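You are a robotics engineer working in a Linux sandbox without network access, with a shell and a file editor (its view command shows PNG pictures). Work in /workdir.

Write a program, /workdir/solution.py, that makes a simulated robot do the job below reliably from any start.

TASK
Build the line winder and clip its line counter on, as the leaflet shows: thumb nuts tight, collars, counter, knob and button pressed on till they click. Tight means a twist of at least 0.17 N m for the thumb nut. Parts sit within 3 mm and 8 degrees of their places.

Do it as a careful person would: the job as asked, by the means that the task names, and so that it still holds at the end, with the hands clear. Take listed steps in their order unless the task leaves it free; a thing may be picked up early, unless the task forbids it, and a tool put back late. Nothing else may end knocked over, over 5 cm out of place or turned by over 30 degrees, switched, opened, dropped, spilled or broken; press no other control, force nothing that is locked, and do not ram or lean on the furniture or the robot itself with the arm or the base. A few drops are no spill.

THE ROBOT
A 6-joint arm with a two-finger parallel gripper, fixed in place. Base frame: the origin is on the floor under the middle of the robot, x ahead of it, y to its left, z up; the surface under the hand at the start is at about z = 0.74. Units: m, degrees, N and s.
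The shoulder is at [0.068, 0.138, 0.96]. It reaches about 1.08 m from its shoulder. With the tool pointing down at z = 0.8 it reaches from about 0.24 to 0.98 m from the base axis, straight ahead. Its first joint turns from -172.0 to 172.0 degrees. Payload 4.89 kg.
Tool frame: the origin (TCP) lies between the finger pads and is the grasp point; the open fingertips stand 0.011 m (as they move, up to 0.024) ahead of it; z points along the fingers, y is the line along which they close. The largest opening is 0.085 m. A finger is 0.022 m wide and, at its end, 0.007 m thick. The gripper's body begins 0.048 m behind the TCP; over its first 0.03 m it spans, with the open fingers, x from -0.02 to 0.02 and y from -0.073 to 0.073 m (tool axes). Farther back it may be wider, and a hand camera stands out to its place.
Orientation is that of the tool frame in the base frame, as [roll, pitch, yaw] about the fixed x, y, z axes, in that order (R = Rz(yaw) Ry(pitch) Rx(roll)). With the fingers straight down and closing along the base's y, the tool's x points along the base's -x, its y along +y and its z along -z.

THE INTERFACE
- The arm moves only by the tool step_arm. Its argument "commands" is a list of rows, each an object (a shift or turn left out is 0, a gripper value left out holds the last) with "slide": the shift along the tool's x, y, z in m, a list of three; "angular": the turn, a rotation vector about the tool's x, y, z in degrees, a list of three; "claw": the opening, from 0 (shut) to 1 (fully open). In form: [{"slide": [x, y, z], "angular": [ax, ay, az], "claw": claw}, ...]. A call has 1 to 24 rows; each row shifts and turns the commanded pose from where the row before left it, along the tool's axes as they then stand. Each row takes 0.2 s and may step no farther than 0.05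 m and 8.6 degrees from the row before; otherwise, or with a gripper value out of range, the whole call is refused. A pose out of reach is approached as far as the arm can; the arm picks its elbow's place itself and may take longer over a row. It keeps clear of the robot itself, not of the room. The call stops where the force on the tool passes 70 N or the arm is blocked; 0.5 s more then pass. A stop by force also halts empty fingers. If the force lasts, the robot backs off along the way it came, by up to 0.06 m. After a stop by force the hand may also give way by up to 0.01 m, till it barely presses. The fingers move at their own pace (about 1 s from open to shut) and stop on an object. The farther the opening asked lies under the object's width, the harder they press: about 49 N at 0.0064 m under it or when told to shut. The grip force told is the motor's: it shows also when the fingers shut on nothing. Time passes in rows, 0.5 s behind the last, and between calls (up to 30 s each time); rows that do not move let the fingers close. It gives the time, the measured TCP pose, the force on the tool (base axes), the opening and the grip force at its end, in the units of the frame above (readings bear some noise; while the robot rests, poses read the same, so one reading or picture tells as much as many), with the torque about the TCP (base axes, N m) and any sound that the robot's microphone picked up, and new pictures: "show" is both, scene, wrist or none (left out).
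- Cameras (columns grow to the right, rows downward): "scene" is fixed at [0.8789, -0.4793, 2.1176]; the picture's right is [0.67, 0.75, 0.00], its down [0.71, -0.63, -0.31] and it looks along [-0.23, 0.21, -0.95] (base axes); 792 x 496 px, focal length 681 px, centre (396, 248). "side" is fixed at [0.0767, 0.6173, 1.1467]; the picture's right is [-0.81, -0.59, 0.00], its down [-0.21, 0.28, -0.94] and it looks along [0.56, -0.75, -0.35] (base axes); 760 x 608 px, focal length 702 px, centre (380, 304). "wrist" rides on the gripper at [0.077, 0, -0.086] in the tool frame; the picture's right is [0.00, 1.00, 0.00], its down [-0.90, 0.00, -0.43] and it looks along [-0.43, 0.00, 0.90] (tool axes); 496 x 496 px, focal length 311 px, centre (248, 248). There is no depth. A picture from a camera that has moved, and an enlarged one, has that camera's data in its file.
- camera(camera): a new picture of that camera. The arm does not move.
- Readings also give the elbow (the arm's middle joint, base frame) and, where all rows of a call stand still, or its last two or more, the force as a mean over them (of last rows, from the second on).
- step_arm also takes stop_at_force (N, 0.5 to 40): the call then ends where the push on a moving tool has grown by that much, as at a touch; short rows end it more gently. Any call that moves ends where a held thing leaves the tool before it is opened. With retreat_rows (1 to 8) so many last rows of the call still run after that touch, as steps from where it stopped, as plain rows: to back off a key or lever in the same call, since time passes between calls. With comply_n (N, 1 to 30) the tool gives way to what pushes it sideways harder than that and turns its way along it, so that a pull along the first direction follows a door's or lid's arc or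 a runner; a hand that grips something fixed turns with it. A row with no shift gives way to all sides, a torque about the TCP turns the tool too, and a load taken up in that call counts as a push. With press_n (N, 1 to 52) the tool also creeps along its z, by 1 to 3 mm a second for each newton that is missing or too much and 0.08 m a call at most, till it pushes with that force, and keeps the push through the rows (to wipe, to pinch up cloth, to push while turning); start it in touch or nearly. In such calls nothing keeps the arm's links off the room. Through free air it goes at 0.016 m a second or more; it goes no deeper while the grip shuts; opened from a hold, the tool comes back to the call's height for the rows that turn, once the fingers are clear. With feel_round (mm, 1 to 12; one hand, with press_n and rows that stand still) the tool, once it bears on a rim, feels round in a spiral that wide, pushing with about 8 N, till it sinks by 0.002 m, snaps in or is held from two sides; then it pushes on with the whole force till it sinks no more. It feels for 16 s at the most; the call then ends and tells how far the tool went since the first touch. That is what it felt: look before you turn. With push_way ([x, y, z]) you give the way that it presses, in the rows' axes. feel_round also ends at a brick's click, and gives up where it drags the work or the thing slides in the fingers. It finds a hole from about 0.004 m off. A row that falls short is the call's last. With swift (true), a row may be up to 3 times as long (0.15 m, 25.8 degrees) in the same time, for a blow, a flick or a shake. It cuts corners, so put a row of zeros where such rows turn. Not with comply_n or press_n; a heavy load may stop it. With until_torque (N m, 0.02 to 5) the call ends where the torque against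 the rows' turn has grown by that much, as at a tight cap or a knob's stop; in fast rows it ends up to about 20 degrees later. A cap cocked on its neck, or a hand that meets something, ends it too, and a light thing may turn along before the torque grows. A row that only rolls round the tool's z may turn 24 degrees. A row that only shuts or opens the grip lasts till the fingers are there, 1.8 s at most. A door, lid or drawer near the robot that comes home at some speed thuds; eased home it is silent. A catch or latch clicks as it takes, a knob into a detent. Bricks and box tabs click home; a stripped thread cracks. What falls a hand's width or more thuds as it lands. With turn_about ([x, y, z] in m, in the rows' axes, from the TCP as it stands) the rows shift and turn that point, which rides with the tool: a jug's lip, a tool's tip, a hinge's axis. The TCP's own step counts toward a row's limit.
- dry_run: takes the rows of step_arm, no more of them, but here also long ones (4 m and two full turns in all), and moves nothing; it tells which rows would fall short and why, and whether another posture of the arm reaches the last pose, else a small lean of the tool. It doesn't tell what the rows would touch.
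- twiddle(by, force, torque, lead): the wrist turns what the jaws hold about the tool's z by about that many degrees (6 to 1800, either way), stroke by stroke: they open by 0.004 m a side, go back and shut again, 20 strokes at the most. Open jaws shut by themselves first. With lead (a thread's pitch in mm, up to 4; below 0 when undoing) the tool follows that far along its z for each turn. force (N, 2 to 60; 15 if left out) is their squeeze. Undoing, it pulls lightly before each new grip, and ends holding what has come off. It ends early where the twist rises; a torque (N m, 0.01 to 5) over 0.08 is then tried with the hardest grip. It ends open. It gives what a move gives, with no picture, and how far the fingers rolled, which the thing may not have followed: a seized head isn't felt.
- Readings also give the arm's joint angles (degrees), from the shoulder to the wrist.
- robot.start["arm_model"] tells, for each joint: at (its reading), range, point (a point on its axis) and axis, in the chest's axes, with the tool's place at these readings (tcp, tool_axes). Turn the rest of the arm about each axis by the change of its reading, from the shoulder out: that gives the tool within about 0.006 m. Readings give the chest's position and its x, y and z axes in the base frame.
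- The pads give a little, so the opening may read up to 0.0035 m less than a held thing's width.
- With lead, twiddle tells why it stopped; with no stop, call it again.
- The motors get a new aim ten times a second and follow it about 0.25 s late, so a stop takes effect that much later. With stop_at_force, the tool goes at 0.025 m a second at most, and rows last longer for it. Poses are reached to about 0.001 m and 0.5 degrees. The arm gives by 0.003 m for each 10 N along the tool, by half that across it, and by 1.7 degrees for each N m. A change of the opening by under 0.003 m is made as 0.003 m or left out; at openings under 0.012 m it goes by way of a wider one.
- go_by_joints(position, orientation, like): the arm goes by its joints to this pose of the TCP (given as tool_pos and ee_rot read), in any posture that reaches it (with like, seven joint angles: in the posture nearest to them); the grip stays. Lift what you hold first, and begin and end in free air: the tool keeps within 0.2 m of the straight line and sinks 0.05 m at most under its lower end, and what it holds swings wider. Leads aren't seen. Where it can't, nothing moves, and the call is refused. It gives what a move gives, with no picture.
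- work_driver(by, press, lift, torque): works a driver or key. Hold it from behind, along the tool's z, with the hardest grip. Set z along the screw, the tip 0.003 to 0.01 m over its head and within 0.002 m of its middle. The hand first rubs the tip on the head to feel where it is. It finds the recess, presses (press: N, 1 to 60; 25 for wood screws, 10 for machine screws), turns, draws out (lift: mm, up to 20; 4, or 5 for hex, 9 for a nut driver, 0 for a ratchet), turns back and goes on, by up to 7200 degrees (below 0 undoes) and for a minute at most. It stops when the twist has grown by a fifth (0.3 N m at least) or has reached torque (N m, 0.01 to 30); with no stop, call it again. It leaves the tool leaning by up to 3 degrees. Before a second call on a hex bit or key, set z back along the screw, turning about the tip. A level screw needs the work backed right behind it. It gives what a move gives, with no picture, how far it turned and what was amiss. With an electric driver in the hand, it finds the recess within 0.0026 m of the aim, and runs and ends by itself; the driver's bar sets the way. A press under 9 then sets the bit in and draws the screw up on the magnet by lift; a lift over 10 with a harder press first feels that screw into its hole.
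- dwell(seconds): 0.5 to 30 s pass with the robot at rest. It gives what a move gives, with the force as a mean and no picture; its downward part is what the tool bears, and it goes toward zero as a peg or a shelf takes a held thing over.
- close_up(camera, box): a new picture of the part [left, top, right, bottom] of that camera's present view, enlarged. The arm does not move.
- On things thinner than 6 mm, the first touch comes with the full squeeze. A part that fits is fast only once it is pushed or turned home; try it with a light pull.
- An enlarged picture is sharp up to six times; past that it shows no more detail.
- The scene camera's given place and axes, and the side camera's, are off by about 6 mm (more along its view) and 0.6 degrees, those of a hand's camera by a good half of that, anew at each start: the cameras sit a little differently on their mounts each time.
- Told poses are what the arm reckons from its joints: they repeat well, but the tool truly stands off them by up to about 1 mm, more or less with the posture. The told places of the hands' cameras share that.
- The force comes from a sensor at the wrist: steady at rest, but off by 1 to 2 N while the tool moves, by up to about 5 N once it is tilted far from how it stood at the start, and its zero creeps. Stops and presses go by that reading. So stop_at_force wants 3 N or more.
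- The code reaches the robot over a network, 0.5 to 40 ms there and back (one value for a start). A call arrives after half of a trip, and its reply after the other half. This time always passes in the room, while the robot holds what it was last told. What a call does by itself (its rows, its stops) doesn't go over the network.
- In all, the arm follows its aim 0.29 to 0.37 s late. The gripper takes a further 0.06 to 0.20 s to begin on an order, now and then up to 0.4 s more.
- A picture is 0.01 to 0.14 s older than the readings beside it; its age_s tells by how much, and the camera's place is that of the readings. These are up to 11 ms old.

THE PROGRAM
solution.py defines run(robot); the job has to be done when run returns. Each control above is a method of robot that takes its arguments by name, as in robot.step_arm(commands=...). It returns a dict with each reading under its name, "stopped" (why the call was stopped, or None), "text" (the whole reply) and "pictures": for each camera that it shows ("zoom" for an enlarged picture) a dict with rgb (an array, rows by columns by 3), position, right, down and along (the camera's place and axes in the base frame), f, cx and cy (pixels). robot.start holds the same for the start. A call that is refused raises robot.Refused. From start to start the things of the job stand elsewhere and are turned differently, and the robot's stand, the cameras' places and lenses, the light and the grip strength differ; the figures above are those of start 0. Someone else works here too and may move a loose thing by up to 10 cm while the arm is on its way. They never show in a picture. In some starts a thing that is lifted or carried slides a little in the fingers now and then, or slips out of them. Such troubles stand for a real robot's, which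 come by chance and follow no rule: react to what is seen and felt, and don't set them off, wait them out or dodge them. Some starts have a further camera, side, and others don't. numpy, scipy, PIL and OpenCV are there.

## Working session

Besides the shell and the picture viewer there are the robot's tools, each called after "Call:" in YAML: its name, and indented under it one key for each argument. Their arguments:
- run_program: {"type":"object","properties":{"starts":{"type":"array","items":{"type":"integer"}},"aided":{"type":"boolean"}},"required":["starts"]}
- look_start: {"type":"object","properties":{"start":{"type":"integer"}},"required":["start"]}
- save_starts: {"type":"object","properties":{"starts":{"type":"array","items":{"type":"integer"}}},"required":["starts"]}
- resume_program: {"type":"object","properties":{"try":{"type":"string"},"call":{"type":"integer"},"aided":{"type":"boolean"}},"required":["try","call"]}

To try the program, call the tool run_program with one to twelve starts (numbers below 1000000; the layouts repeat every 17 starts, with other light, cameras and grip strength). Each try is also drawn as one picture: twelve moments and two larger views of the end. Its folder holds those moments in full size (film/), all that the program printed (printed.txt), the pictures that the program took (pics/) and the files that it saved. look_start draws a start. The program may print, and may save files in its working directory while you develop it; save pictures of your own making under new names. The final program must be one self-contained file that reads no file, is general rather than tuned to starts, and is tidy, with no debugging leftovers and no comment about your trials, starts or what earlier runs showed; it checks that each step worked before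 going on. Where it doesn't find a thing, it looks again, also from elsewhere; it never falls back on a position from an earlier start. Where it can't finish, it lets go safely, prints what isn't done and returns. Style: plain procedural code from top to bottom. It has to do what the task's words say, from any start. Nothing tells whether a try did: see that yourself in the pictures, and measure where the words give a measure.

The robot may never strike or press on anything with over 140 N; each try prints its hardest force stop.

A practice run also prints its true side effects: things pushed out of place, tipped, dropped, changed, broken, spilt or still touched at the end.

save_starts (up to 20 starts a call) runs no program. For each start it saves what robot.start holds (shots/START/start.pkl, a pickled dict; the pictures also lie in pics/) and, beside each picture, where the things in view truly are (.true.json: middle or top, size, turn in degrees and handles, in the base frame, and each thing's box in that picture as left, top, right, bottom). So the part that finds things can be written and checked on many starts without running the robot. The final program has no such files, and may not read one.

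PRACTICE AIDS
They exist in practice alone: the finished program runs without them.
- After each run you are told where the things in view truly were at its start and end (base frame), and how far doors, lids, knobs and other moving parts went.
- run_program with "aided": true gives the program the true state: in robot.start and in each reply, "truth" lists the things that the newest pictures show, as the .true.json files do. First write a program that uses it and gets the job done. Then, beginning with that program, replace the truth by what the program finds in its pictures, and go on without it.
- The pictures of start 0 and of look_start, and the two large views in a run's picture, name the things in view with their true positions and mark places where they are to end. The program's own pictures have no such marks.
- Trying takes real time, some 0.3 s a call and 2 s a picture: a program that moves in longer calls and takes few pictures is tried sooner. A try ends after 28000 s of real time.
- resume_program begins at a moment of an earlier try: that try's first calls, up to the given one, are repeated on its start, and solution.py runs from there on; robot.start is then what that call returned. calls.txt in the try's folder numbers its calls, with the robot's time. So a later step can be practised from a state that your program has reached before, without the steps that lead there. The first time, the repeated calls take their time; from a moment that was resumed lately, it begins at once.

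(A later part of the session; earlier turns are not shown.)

View /workdir/m0.png

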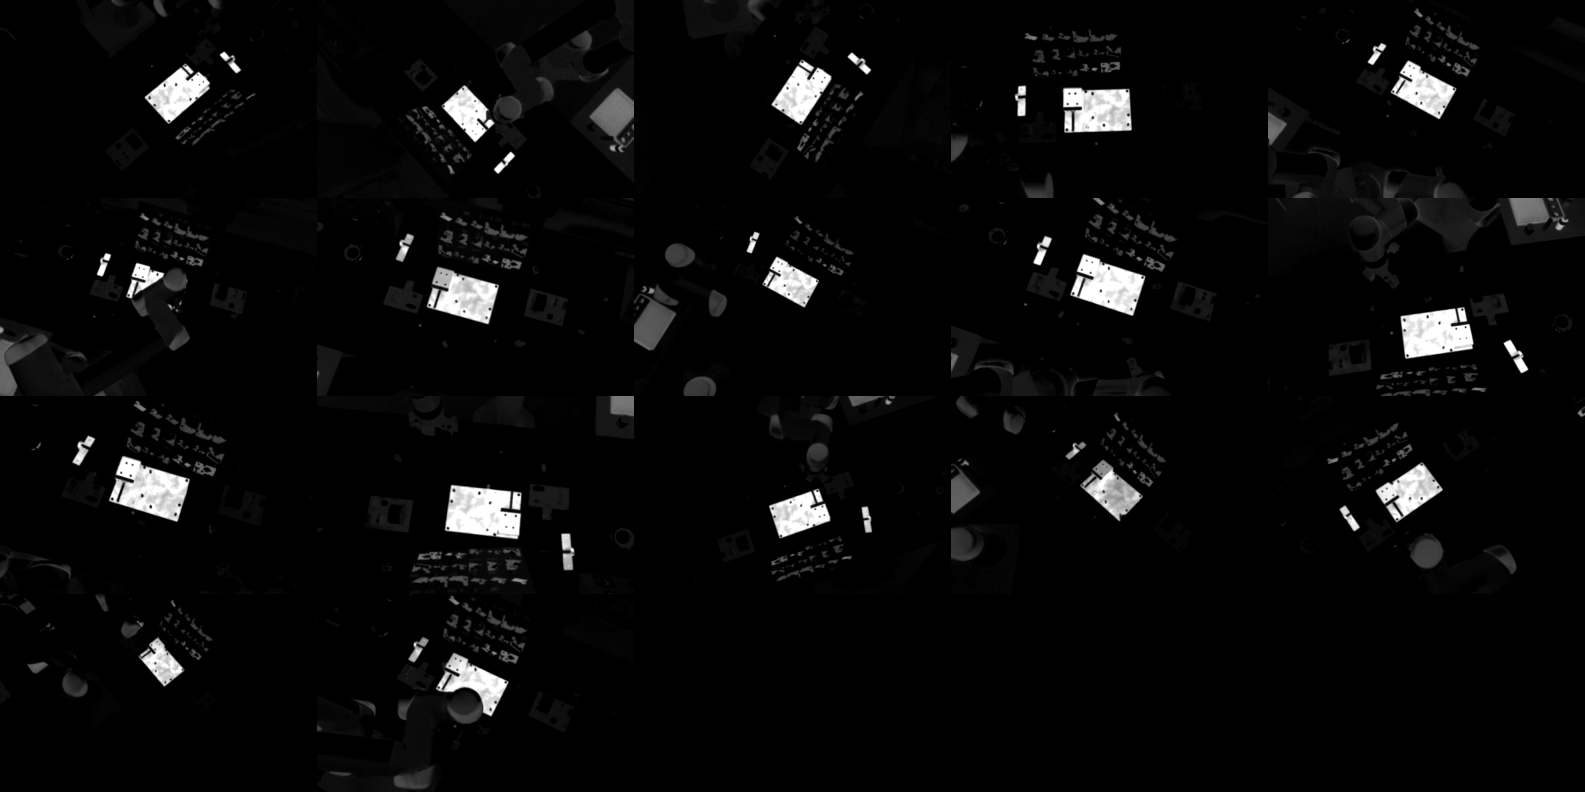

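```bash
cd /workdir; ls; wc src/*; cat src/a_geometry.py src/b_parts.py
```

```text
dev
m0.png
m1.png
m2.png
pics
runs
shots
solution.py
src
start0
  188   884  6681 src/a_geometry.py
   58   529  3653 src/b_parts.py
  221  1282  9627 src/c_arm.py
  187  1224  9984 src/d_vision.py
  654  3919 29945 total
"""Build the line winder as its leaflet shows.

Lengths are in mm and angles in degrees; poses are 4x4 matrices in the robot's base frame. Every part is a
small model of boxes and rods. The models are fitted to the edges in the hand camera's pictures, and they
serve to check each grip and each way of the hand for clearance.
"""
import itertools

import cv2
import numpy as np
from scipy.spatial.transform import Rotation

X, Y, Z = np.eye(3)
SOLID, MARK, BULK = "solid", "mark", "bulk"  # body with edges, edges alone (holes, labels), body alone


class Stuck(Exception):
    """A step cannot be finished."""


# ---------------------------------------------------------------- geometry

def shift(x=0.0, y=0.0, z=0.0):
    pose = np.eye(4)
    pose[:3, 3] = x, y, z
    return pose


def turn(axis, angle=1.0):
    pose = np.eye(4)
    pose[:3, :3] = cv2.Rodrigues(np.radians(angle) * np.asarray(axis, float))[0]
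    return pose


def frame(origin, x_axis, z_axis):
    pose = shift(*origin)
    pose[:3, :3] = np.array([x_axis, np.cross(z_axis, x_axis), z_axis]).T
    return pose


def inv(pose):
    return np.linalg.inv(pose)


def carry(pose, points):
    return np.asarray(points, float) @ pose[:3, :3].T + pose[:3, 3]


def moved(pose, step):
    return shift(*step) @ pose


def norm(vector):
    return float(np.linalg.norm(vector))


def unit(vector):
    return np.asarray(vector, float) / max(norm(vector), 1e-9)


def rotation_of(pose):
    return Rotation.from_matrix(pose[:3, :3]).as_rotvec(degrees=True)


def angle_between(a, b):
    return float(np.degrees(np.arccos(np.clip(unit(a) @ unit(b), -1, 1))))


def apart(a, b):
    """Distance and angle between two poses."""
    return norm(a[:3, 3] - b[:3, 3]), norm(rotation_of(inv(a) @ b))


def nudged(pose, twist, pivot):
    """The pose shifted by twist[:3] and turned by twist[3:] about a pivot, all in the pivot frame's axes."""
    return pivot @ shift(*twist[:3]) @ turn(twist[3:]) @ inv(pivot) @ pose


def box(centre, size, role=SOLID):
    return None, np.array(centre, float), np.array(size, float) / 2, role


def rod(centre, diameter, length, axis=2, role=SOLID):
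    half = np.full(3, diameter / 2)
    half[axis] = length / 2
    return axis, np.array(centre, float), half, role


def placed(shape, offset):
    return [(axis, centre + offset, half, role) for axis, centre, half, role in shape]


def bounds(shape):
    return (np.min([centre - half for _, centre, half, _ in shape], axis=0),
            np.max([centre + half for _, centre, half, _ in shape], axis=0))


def spread(half, spacing):
    count = max(1, int(2 * half / spacing))
    return ((np.arange(count) + 0.5) / count * 2 - 1) * half


def outline(shape, eye, spacing):
    """Points along the edges and the contours of a shape as seen from eye, and their directions."""
    points, directions, axes = [], [], np.eye(3)
    for axis, centre, half, role in shape:
        if role == BULK:
            continue
        lines = []
        if axis is None:
            for a in range(3):
                i, j = (a + 1) % 3, (a + 2) % 3
                lines += [(a, s * half[i] * axes[i] + t * half[j] * axes[j]) for s in (-1, 1) for t in (-1, 1)]
        else:
            i, j = (axis + 1) % 3, (axis + 2) % 3
            around = spread(np.pi, min(spacing / half[i], 0.5))[:, None]
            for end in (-1, 1):
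                points.append(centre + half[i] * (np.cos(around) * axes[i] + np.sin(around) * axes[j])
                              + end * half[axis] * axes[axis])
                directions.append(np.cos(around) * axes[j] - np.sin(around) * axes[i])
            sight = eye - centre
            facing = np.arctan2(sight[j], sight[i])
            grazing = np.arccos(min(1.0, half[i] / max(np.hypot(sight[i], sight[j]), 1e-6)))
            lines += [(axis, half[i] * (np.cos(a) * axes[i] + np.sin(a) * axes[j]))
                      for a in (facing - grazing, facing + grazing)]
        for a, offset in lines:
            if 2 * half[a] > spacing:
                along = spread(half[a], spacing)[:, None]
                points.append(centre + offset + along * axes[a])
                directions.append(np.ones_like(along) * axes[a])
    return np.vstack(points), np.vstack(directions)


def skin(shape, spacing):
    """Points all over the surface of a shape."""
    points = []
    for axis, centre, half, role in shape:
        if role == MARK:
            continue
        ticks = [np.linspace(-1, 1, int(np.ceil(2 * h / spacing)) + 1) for h in half]
        cube = np.stack(np.meshgrid(*ticks), -1).reshape(-1, 3)
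        cube = cube[np.abs(cube).max(1) > 0.999]
        if axis is not None:
            ring = [(axis + 1) % 3, (axis + 2) % 3]
            cube[:, ring] *= (np.abs(cube[:, ring]).max(1) / (np.linalg.norm(cube[:, ring], axis=1) + 1e-9))[:, None]
        points.append(centre + cube * half)
    return np.vstack(points)


def distance_to(shape, points):
    """Signed distance of each point from a shape."""
    nearest = np.full(len(points), np.inf)
    for axis, centre, half, role in shape:
        if role == MARK:
            continue
        offset = np.abs(points - centre)
        if axis is None:
            out = offset - half
        else:
            i, j = (axis + 1) % 3, (axis + 2) % 3
            out = np.stack([np.hypot(offset[:, i], offset[:, j]) - half[i], offset[:, axis] - half[axis]], 1)
        nearest = np.minimum(nearest, np.linalg.norm(np.maximum(out, 0), axis=1) + np.minimum(out.max(1), 0))
    return nearest


def hidden(bodies, points, eye, swell=-0.3):
    """Which of the points one of the (pose, shape) bodies hides from eye."""
    covered = np.zeros(len(points), bool)
    for pose, shape in bodies:
        back = inv(pose)
        start = carry(back, points)
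        way = carry(back, eye) - start
        way[np.abs(way) < 1e-9] = 1e-9
        for axis, centre, half, role in shape:
            if role == MARK:
                continue
            origin, half = start - centre, half + swell
            first, second = (-half - origin) / way, (half - origin) / way
            enter, leave = np.minimum(first, second).max(1), np.maximum(first, second).min(1)
            if axis is not None:
                ring = [(axis + 1) % 3, (axis + 2) % 3]
                a, b = (way[:, ring] ** 2).sum(1), (origin[:, ring] * way[:, ring]).sum(1)
                root = np.sqrt(np.maximum(b * b - a * ((origin[:, ring] ** 2).sum(1) - half[ring[0]] ** 2), 0))
                enter, leave = np.maximum(enter, (-b - root) / a), np.minimum(leave, (root - b) / a)
            covered |= (leave > np.maximum(enter, 0)) & (enter < 1)
    return covered


# ---------------------------------------------------------------- the parts
# The base's frame lies on the bench under the middle of its plate: x to the back, y to the motor's side.
# Upright parts have their origin under their foot, round ones in the middle, with their bore along y.

def ring(diameter, length):
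    return [rod((0, 0, 0), diameter, length, 1), rod((0, 0, 0), 8.7, length, 1, MARK)]


def spool(diameter, core, flange):
    return ([rod((0, side * (53.8 - flange) / 2, 0), diameter, flange, 1) for side in (-1, 1)]
            + [rod((0, 0, 0), core, 53.8 - 2 * flange, 1), rod((0, 0, 0), 8.7, 53.8, 1, MARK)])


def pin(x, y, diameter, foot, top, role=SOLID):
    return rod((x, y, (foot + top) / 2), diameter, top - foot, 2, role)


SHAPES = {
    "base": [box((0, 0, 5), (193.6, 297.6, 10)), box((37.9, 105.1, 40.8), (97.5, 79.4, 61.6)),
             box((-5.7, 105.1, 71.6), (10.3, 76.2, 0.1), MARK), rod((-53.2, 105.1, 47.6), 7.9, 84.6, 0),
             pin(-36.4, 22.2, 6.1, 10, 29.1), pin(75.6, 22.2, 6.1, 10, 29.1),
             pin(-72.4, -27, 6.1, 10, 34.9), pin(-72.4, -133, 6.1, 10, 34.9),
             pin(13.4, 124.1, 6.1, 71.6, 80.2), pin(13.4, 84.1, 6.1, 71.6, 77.3),
             pin(59.4, 92.1, 5, 71.6, 79.4), pin(59.4, 118.1, 5, 71.6, 79.4),
             box((-78.4, 48.2, 18.7), (22.6, 16.7, 17.4)), box((-78.4, 48.2, 18.7), (14.6, 8.6, 17.4), MARK)],
    "axle upright": [box((0, 0, 3.9), (143.6, 35.6, 7.8)), box((0, 0, 32.9), (31.7, 11.4, 50.2)),
                     rod((0, 0, 57.9), 31.7, 11.4, 1), rod((0, -62.1, 57.9), 7.8, 112.8, 1),
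                     pin(-56, 0, 6.8, 0, 7.8, MARK), pin(56, 0, 6.8, 0, 7.8, MARK)],
    "thumb nut": [pin(0, 0, 23.3, 5, 14.5), pin(0, 0, 13, 0, 5), pin(0, 0, 6.5, 0, 14.5, MARK)],
    "brake hub": ring(43.7, 11.5),
    "felt washer": ring(35.4, 7.9),
    "braid spool": spool(89.2, 74, 4.9),
    "brass spacer": ring(19.7, 17.5),
    "axle collar": ring(26.8, 13.8),
    "drive disc": ring(45.5, 9.8),
    "take-up spool": spool(55.2, 21.9, 3.9),
    "shaft collar": ring(22.8, 13.9),
    "counter rail": [box((0, 0, 6.8), (21.7, 131.7, 13.6)), pin(0, -53, 6.8, 0, 13.6, MARK),
                     pin(0, 53, 6.8, 0, 13.6, MARK), pin(0, -14, 5, 13.6, 22.4), pin(0, 14, 5, 13.6, 22.4)],
    "counter shoe": [box((0, 0, 5.85), (25.7, 41.7, 11.7)), box((0, 0, 16.5), (9.6, 15.6, 9.6)),
                     pin(0, -14, 5.9, 0, 11.7, MARK), pin(0, 14, 5.9, 0, 11.7, MARK),
                     rod((-17.6, 0, 5.8), 4.6, 9.4, 0), rod((-25, 0, 5.8), 10.5, 5.5, 0)],
    "line counter": [box((0, 0, 5.5), (22.4, 28.4, 11)), box((0, 0, 16.1), (22.2, 28.3, 10.2)),
                     rod((5, 0, 33), 35.6, 36, 0), rod((-14, 0, 33), 33.4, 1.6, 0), rod((-22.1, 0, 33), 33.4, 1.6, 0),
                     rod((-18, 0, 33), 23, 8, 0, BULK), box((-5.9, 0, 52.9), (8, 8, 6)),
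                     box((10.2, 0, 50.2), (23.6, 9, 3)), box((0, 0, 5), (10.8, 16.6, 10), MARK)],
    "tool block": [box((0, 0, 6.85), (23.7, 37.7, 13.7)), pin(0, 0, 11.8, 13.6, 13.7, MARK),
                   pin(0, -13, 5.8, 0, 13.7, MARK), pin(0, 13, 5.8, 0, 13.7, MARK)],
    "line guide": [box((0, 0, 23.9), (13.8, 7.9, 47.8)), rod((0, 0, 55.5), 18.5, 2.4, 1)],
    "speed knob": [pin(0, 0, 21.2, 0, 13.4), pin(0, 0, 19.5, 13.4, 16.4)],
    "jog button": [pin(0, 0, 16.3, 0, 9), pin(0, 0, 16, 9, 12.1)],
    "axle rack": [box((0, 0, 2.9), (137.6, 185, 5.8)), box((0, 0, 7), (112, 160, 4), BULK)],
    "shaft rack": [box((0, 0, 2.9), (95.6, 169.6, 5.8)), box((71, -5, 2.9), (46.5, 40, 5.8)),
                   box((81, -5, 13), (23, 17, 14))],
    "leaflet": [box((0, 0, 145), (3, 410, 290))],
}
```

```bash
cd /workdir; cat src/c_arm.py src/d_vision.py
```

```text
# ---------------------------------------------------------------- the arm and the hand

OPEN = 85.0
CAMERA = frame((77, 0, -86), Y, (-0.4306, 0, 0.9025))  # the hand camera in the tool's frame
state = {}   # the robot, its last reply, the commanded pose, what the hand holds, the calibration
things = {}  # name -> pose of all that has been found


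def kind_of(name):
    return name.rstrip(" 0123456789")


def shape_of(name):
    return SHAPES[kind_of(name)]


def bodies(but=()):
    return [(pose, shape_of(name)) for name, pose in things.items() if name not in but]


def tip_length(opening):
    """How far the fingertips stand ahead of the TCP: the fingers swing forward as they close."""
    return float(np.sqrt(57.5 ** 2 - (opening / 2 - 5.7) ** 2) - 33)


def hand_bodies(opening):
    """The fingers with their links, the gripper's body and the camera, in the tool's frame."""
    tip, half = tip_length(opening), opening / 2
    swing = np.radians(46) * (1 - opening / OPEN)
    knuckle = (30.6 + 31.5 * np.cos(swing) + 3.8 * np.sin(swing), -83.5 + 31.5 * np.sin(swing) - 3.8 * np.cos(swing))
    links = [((13.2, -77.5), (half + 7.5, tip - 44.5), 39), ((half + 7.5, tip - 44.5), (half + 25.5, tip - 51), 28),
             ((half + 25.5, tip - 51), knuckle, 28)]
    fingers, rest = [], []
    for side in (-1, 1):
        fingers.append((np.eye(4), [box((0, side * (half + 3.6), tip - 19), (22, 7.2, 38)),
                                    box((0, side * (half + 10), tip - 21), (16, 6, 34))]))
        for (y0, z0), (y1, z1), width in links:
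            a, b = np.array([0, side * y0, z0]), np.array([0, side * y1, z1])
            rest.append((frame((a + b) / 2, X, unit(b - a)), [box((0, 0, 0), (width, 12, norm(b - a) + 10))]))
    rest.append((np.eye(4), [box((0, 0, -80), (40, 84, 34)), rod((0, 0, -155), 78, 120),
                             box((-48, 0, -103), (22, 28, 40))]))
    rest.append((CAMERA, [box((0, 0, -16), (30, 30, 30))]))
    return fingers + rest


def hand_points(opening):
    key = round(opening)
    if key not in state["hands"]:
        state["hands"][key] = np.vstack([carry(pose, skin(shape, 4.5 if n < 2 else 11))
                                         for n, (pose, shape) in enumerate(hand_bodies(key))])
    return state["hands"][key]


def measure_arm(start):
    """The arm's dimensions, from the points and axes of its joints."""
    model = start["arm_model"]
    point, across = np.array(model["point"]) * 1000, np.array(model["axis"][1])
    flat = point - np.outer((point - point[0]) @ across, across)
    state["arm"] = dict(root=np.array(start["chest position"]) * 1000 + point[0],
                        side=(point[6] - point[0]) @ across, upper=norm(flat[3] - flat[1]),
                        fore=norm(flat[4] - flat[3]), wrist=norm(flat[6, :2] - flat[4, :2]),
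                        hand=(flat[4, 2] - model["tcp"][2] * 1000))


def posture(pose):
    """How the arm, elbow up, stands for a tool pose: the elbow's bend, the wrist's roll, points along its links."""
    arm, z = state["arm"], pose[:3, 2]
    wrist = pose[:3, 3] - arm["hand"] * z - arm["root"]
    heading = np.arctan2(wrist[1], wrist[0]) - np.arcsin(min(1.0, arm["side"] / max(norm(wrist[:2]), 1.0)))
    out = np.array([np.cos(heading), np.sin(heading), 0])
    across = np.array([-out[1], out[0], 0])
    link = unit(np.cross(z, across))
    joint = wrist - arm["wrist"] * link - arm["side"] * across
    span = norm(joint)
    bend = np.arccos(np.clip((span ** 2 - arm["upper"] ** 2 - arm["fore"] ** 2) / (2 * arm["upper"] * arm["fore"]), -1, 1))
    rise = np.arctan2(joint[2], joint @ out) + np.arctan2(arm["fore"] * np.sin(bend), arm["upper"] + arm["fore"] * np.cos(bend))
    elbow = arm["upper"] * (np.cos(rise) * out + np.sin(rise) * Z)
    chain = [wrist + 50 * z, wrist, wrist - 50 * link, wrist - arm["wrist"] * link, joint + 60 * across, joint]
    chain += [joint + (elbow - joint) * part for part in (0.2, 0.4, 0.6)]
    roll = np.degrees(np.arctan2(np.cross(-link, pose[:3, 0]) @ z, -link @ pose[:3, 0]))
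    return np.degrees(bend), roll, np.array(chain) + arm["root"]


def reachable(pose, spare=0.0):
    bend, roll, _ = posture(pose)
    return 10 + spare <= bend <= 157 - spare / 4 and abs(roll) <= 172 - spare and pose[2, 2] < -0.4


def rolled(position, pointing, roll):
    """The tool pose at a position, pointing a given way, with the wrist at a given roll."""
    pose = frame(position, unit(np.cross(Y, pointing)), unit(pointing))
    return pose @ turn(Z, roll - posture(pose)[1])


def outward(position):
    return unit((np.asarray(position) - state["arm"]["root"]) * (1, 1, 0))


def clearance(points, but=(), far=40.0):
    """The least distance of the points from the bench and from the things on it."""
    least = min(far, points[:, 2].min() - state["bench"])
    for pose, shape in bodies(but):
        local = carry(inv(pose), points)
        low, high = bounds(shape)
        near = local[((local > low - far) & (local < high + far)).all(1)]
        if len(near):
            least = min(least, distance_to(shape, near).min())
    return least


def room(pose, opening, but=(), load=None):
    """The clearance of the hand, the arm's links and a load (points in the tool's frame) at a tool pose."""
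    points = hand_points(opening) if load is None else np.vstack([hand_points(opening), load])
    return min(clearance(carry(pose, points), but), clearance(posture(pose)[2], but, 105) - 65)


def note(reply):
    state["reply"] = reply
    return reply


def tool():
    reply = state["reply"]
    pose = shift(*np.array(reply["tool_pos"]) * 1000)
    pose[:3, :3] = Rotation.from_euler("xyz", reply["ee_rot"], degrees=True).as_matrix()
    return pose


def opening():
    return state["reply"]["grip_width"] * 1000


def force():
    return np.array(state["reply"]["force"])


def follow(poses, stride=45.0, **options):
    """Lead the commanded pose through the given ones. Tells whether the arm got through without a stop."""
    rows = []
    for pose in poses:
        step = inv(state["aim"]) @ pose
        swing = rotation_of(step)
        count = int(max(1, np.ceil(norm(step[:3, 3]) / stride), np.ceil(norm(swing) / 8.3)))
        rows += [{"slide": (turn(swing, -n / count)[:3, :3] @ step[:3, 3] / count / 1000).tolist(),
                  "angular": (swing / count).tolist()} for n in range(count)]
        state["aim"] = pose
    for first in range(0, len(rows), 24):
        if note(state["robot"].step_arm(commands=rows[first:first + 24], **options))["stopped"]:
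            state["aim"] = tool()
            return False
    return True


def set_fingers(width):
    row = {"claw": float(np.clip(width / OPEN, 0, 1))}
    note(state["robot"].step_arm(commands=[row]))


def blend(start, end):
    """Poses on an arc about the arm's first joint, with the wrist rolling within its range."""
    root = state["arm"]["root"]
    ends = []
    for pose in (start, end):
        x, y, z = pose[:3, 3] - root
        heading = np.degrees(np.arctan2(y, x))
        ends.append(np.r_[heading, np.hypot(x, y), z, posture(pose)[1], turn(Z, -heading)[:3, :3] @ pose[:3, 2]])
    change = np.abs(ends[1] - ends[0])
    count = int(max(1, np.ceil(max(apart(start, end)[0] / 35, (change[0] + change[3]) / 7.5, norm(change[4:]) * 9))))
    poses = []
    for part in np.arange(1, count) / count:
        heading, radius, z, roll, *pointing = ends[0] + part * (ends[1] - ends[0])
        swing = turn(Z, heading)
        poses.append(rolled(root + carry(swing, (radius, 0, z)), carry(swing, pointing), roll))
    return poses + [end]


def raised(pose, height, inward):
    """The pose lifted to a height over the bench and drawn in, or pushed out, until the arm reaches it."""
    position = np.r_[pose[:2, 3], max(pose[2, 3], state["bench"] + height)]
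    roll = np.clip(posture(pose)[1], -168, 168)
    if norm((position - state["arm"]["root"])[:2]) > 450:
        position = position - inward * outward(position)
    for _ in range(40):
        lifted = rolled(position, pose[:3, 2], roll)
        bend = posture(lifted)[0]
        if 20 <= bend <= 152:
            break
        position = position + outward(position) * (10 if bend > 90 else -10)
    return lifted


def route(start, end, width):
    """The first of a few ever higher ways between two tool poses that keeps clear; else the roomiest."""
    but, load = (), None
    if state["held"]:
        but, load = (state["held"],), carry(state["grip"], skin(shape_of(state["held"]), 9))
    wanted = min(25, room(start, width, but, load) - 3, room(end, width, but, load) - 3)
    ways = [[start, end]] if apart(start, end)[0] < 120 else []
    ways += [[start, raised(start, height, inward), raised(end, height, inward), end]
             for height, inward in ((170, 0), (230, 0), (230, 90), (320, 0), (320, 150))]
    best = -np.inf, None
    for stops in ways:
        poses = [pose for a, b in zip(stops, stops[1:]) if max(apart(a, b)) > 0.01 for pose in blend(a, b)] or [end]
        least = min(room(pose, width, but, load) if reachable(pose, -3) else -100 for pose in poses)
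        if least >= wanted:
            return poses
        best = max(best, (least, poses), key=lambda way: way[0])
    if best[0] < min(3, wanted):
        raise Stuck("no clear way for the hand")
    return best[1]


def travel(end):
    if not follow(route(state["aim"], end, opening())):
        raise Stuck("the arm was stopped on its way: " + str(state["reply"]["stopped"]))
    off, askew = apart(tool(), end)
    if off > 1.5 or askew > 1:
        state["aim"] = tool()
        follow([end])


# ---------------------------------------------------------------- seeing

def as_view(picture, on_hand=True):
    """A picture with its camera's pose, prepared for finding edges."""
    told = shift(*np.array(picture["position"]) * 1000)
    told[:3, :3] = Rotation.from_matrix(np.array([picture["right"], picture["down"], picture["along"]]).T).as_matrix()
    rgb = np.asarray(picture["rgb"], np.float32)
    tones = cv2.GaussianBlur(np.log(rgb + 25), (0, 0), 0.9)
    grain = float(np.median(np.linalg.norm(np.gradient(tones, axis=1), axis=2)))
    hand = [(tool() @ pose, shape) for pose, shape in hand_bodies(opening())[:-1]] if on_hand else []
    return dict(told=told, pose=told @ state["lens"] if on_hand else told, f=picture["f"], rgb=rgb, tones=tones,
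                centre=np.array([picture["cx"], picture["cy"]]) - 0.5, grain=grain, hand=hand)


def pixels(view, points):
    local = carry(inv(view["pose"]), points)
    return view["centre"] + view["f"] * local[..., :2] / np.maximum(local[..., 2:], 1.0)


def rays(view, spots):
    flat = (np.asarray(spots, float) - view["centre"]) / view["f"]
    return np.concatenate([flat, np.ones_like(flat[..., :1])], -1) @ view["pose"][:3, :3].T


def on_level(view, spots, height):
    way, eye = rays(view, spots), view["pose"][:3, 3]
    return eye + way * (height - eye[2]) / np.minimum(way[..., 2:], -1e-3)


def photo(points=None):
    """A picture from the hand camera: the whole view, or enlarged to the given points."""
    robot = state["robot"]
    if points is not None:
        spots = pixels(dict(state["wrist"], pose=tool() @ CAMERA), points)
        size = 2 * state["wrist"]["centre"][0] + 1
        low, high = np.clip(spots.min(0), 0, size), np.clip(spots.max(0), 0, size)
        half = int(max((high - low).max() / 2 + 8, size / 12 + 1))
        if half < 0.45 * size:
            u, v = np.clip((low + high) / 2, half, size - half).astype(int).tolist()
            return as_view(robot.close_up(camera="wrist", box=[u - half, v - half, u + half, v + half])["pictures"]["zoom"])
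    return as_view(robot.camera(camera="wrist")["pictures"]["wrist"])


def corners(shape, pose, margin=0.0):
    low, high = bounds(shape)
    return carry(pose, list(itertools.product(*zip(low - margin, high + margin))))


def visible_edges(shape, pose, view, blockers, spacing=4.0):
    """The model's edge points that the view shows: where they are, their pixels, their normals in the picture."""
    eye = view["pose"][:3, 3]
    scale = view["f"] / max(norm(pose[:3, 3] - eye), 60)
    points, directions = outline(shape, carry(inv(pose), eye), max(0.7, spacing / scale))
    points, ahead = carry(pose, points), carry(pose, points + 0.05 * directions)
    spots = pixels(view, points)
    along = pixels(view, ahead) - spots
    length = np.linalg.norm(along, axis=1)
    keep = (spots > 3).all(1) & (spots < np.array(view["rgb"].shape[1::-1]) - 4).all(1) & (length > 0.005 * scale)
    keep[keep] = ~hidden([(pose, shape)] + blockers, points[keep], eye)
    keep[keep] = ~hidden(view["hand"], points[keep], eye, 0.6)
    return points[keep], spots[keep], (along[keep] / length[keep, None])[:, ::-1] * (1, -1)


def edge_strength(view, slope):
    return np.clip((slope - 1.5 * view["grain"]) / (0.035 + view["grain"]), 0, 1)


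def edge_matches(shape, pose, view, blockers, reach):
    """For each visible edge point the picture's edges beside it: their offsets in mm and their strengths."""
    points, spots, normals = visible_edges(shape, pose, view, blockers)
    if len(points) < 8:
        return None
    sight = points - view["pose"][:3, 3]
    pixel_size = (sight @ view["pose"][:3, 2])[:, None] / view["f"]
    steps = np.arange(-1 - (span := int(max(4, reach / np.median(pixel_size)))), span + 2)
    tangents, profile = normals[:, ::-1] * (1, -1), 0
    for aside in (-1.5, 0, 1.5):
        grid = ((spots + aside * tangents)[:, None] + normals[:, None] * steps[:, None]).astype(np.float32)
        profile += cv2.remap(view["tones"], grid[..., 0], grid[..., 1], cv2.INTER_LINEAR,
                             borderMode=cv2.BORDER_REPLICATE) / 3
    slope = np.linalg.norm(np.gradient(profile, axis=1), axis=2)
    before, at, after = slope[:, :-2], slope[:, 1:-1], slope[:, 2:]
    peak = (at > before) & (at >= after)
    offsets = steps[1:-1] + peak * 0.5 * (before - after) / np.minimum(before - 2 * at + after, -1e-6)
    strength = peak * edge_strength(view, at) * np.sqrt(at / (at.max(1, keepdims=True) + 1e-9))
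    planes = np.cross(rays(view, spots), rays(view, spots + tangents))
    planes /= np.linalg.norm(planes, axis=1, keepdims=True)
    per_pixel = ((rays(view, spots + normals) - rays(view, spots)) * planes).sum(1, keepdims=True) * view["f"] * pixel_size
    return dict(points=points, planes=planes, offsets=offsets * per_pixel, strength=strength,
                pixel=float(np.median(pixel_size)))


def leverage(match, pivot):
    """How each edge point moves across its edge for a shift and a turn about the pivot frame."""
    planes = match["planes"] @ pivot[:3, :3]
    return np.hstack([planes, np.radians(np.cross(carry(inv(pivot), match["points"]), planes))])


def solve_edges(matches, levers, so_far, slack, reach):
    """The step that brings the edge points onto picture edges, held back by a prior; and the share that fits."""
    step, prior = np.zeros(len(slack)), np.diag(1 / np.square(slack))
    for width in np.array([0.6, 0.45, 0.35, 0.25, 0.2]) * reach:
        normal, pull, fits = prior.copy(), -prior @ so_far, []
        for match, lever in zip(matches, levers):
            blur = max(width, 0.7 * match["pixel"])
            miss = match["offsets"] - (lever @ step)[:, None]
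            likely = match["strength"] * np.exp(-0.5 * (miss / blur) ** 2)
            fits.append((match["strength"] * (np.abs(miss) < max(0.45, 1.1 * match["pixel"]))).max(1))
            likely = likely / (likely.sum(1, keepdims=True) + 0.15) / (6 * blur ** 2)
            normal += (lever * likely.sum(1, keepdims=True)).T @ lever
            pull += lever.T @ (likely * match["offsets"]).sum(1)
        step = np.linalg.solve(normal, pull)
    return step, float(np.concatenate(fits).mean())


def refine(shape, pose, views, slack, blockers=(), pivot=None, reaches=(3, 1.8, 1.1, 0.8)):
    """Fit a model's pose to the views. slack: how far it may be off along and about the pivot frame's axes."""
    pivot = shift(*pose[:3, 3]) if pivot is None else pivot
    twist, fit = np.zeros(6), 0.0
    for reach in reaches:
        matches = [edge_matches(shape, nudged(pose, twist, pivot), view, list(blockers), reach) for view in views]
        matches = [match for match in matches if match]
        if not matches:
            return pose, 0.0
        levers = [leverage(match, pivot @ shift(*twist[:3])) for match in matches]
        step, fit = solve_edges(matches, levers, twist, np.array(slack, float), reach)
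        twist = twist + step
    return nudged(pose, twist, pivot), fit


def edge_maps(view, shrink):
    """The strength of the picture's edges in each of eight directions, at a coarser scale."""
    if shrink not in view.setdefault("maps", {}):
        tones = cv2.resize(view["tones"], None, fx=1 / shrink, fy=1 / shrink, interpolation=cv2.INTER_AREA)
        down, right = np.gradient(tones, axis=(0, 1))
        maps = []
        for angle in np.arange(8) * np.pi / 8:
            c, s = float(np.cos(angle)), float(np.sin(angle))
            slope = np.linalg.norm(c * right + s * down, axis=2) - np.linalg.norm(c * down - s * right, axis=2)
            maps.append(cv2.GaussianBlur(np.clip(slope / (0.07 + 0.01 * shrink), 0, 1), (0, 0), 0.8))
        view["maps"][shrink] = np.array(maps)
    return view["maps"][shrink]


def search(shape, poses, view, radius, blockers=(), plane=(X, Y), count=3):
    """The best few of the poses, each shifted in a plane by up to radius, by how well their edges show."""
    scale = view["f"] / norm(poses[0][:3, 3] - view["pose"][:3, 3])
    grain = max(radius / 14, norm(np.subtract(*bounds(shape))) / 70, 0.8, 1 / scale)
    shrink = max(1, round(grain * scale * 0.9))
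    maps = edge_maps(view, shrink)
    ticks = np.arange(-int(radius / grain), int(radius / grain) + 1) * grain
    shifts = np.array([a * plane[0] + b * plane[1] for a in ticks for b in ticks if np.hypot(a, b) <= radius])
    results = []
    for pose in poses:
        points, _, normals = visible_edges(shape, pose, view, list(blockers), 2.5 * shrink)
        if len(points) < 8:
            continue
        every = len(points) // 130 + 1
        points, normals = points[::every], normals[::every]
        layer = np.round(np.arctan2(normals[:, 1], normals[:, 0]) * 8 / np.pi).astype(int) % 8
        spots = ((pixels(view, points + shifts[:, None]) + 0.5) / shrink).astype(int)
        u, v = np.clip(spots[..., 0], 0, maps.shape[2] - 1), np.clip(spots[..., 1], 0, maps.shape[1] - 1)
        scores = (maps[layer, v, u] * ((u == spots[..., 0]) & (v == spots[..., 1]))).mean(1)
        results.append((scores.max(), moved(pose, shifts[scores.argmax()])))
    best = []
    for _, pose in sorted(results, key=lambda result: -result[0]):
        if all(apart(pose, other)[0] > 6 or apart(pose, other)[1] > 20 for other in best):
            best.append(pose)
        if len(best) == count:
            break
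    return best


def silhouette(view, solids, swell=0.0):
    """The pixels that the (pose, shape) bodies cover."""
    mask = np.zeros(view["rgb"].shape[:2], np.uint8)
    back = inv(view["pose"])
    for pose, shape in solids:
        for axis, centre, half, role in shape:
            if role != MARK:
                points = carry(pose, skin([(axis, centre, half + swell, role)], half.max() / 3))
                points = points[carry(back, points)[:, 2] > 15]
                if len(points) > 2:
                    cv2.fillConvexPoly(mask, cv2.convexHull(np.round(pixels(view, points)).astype(np.int32)), 1)
    return mask > 0
```

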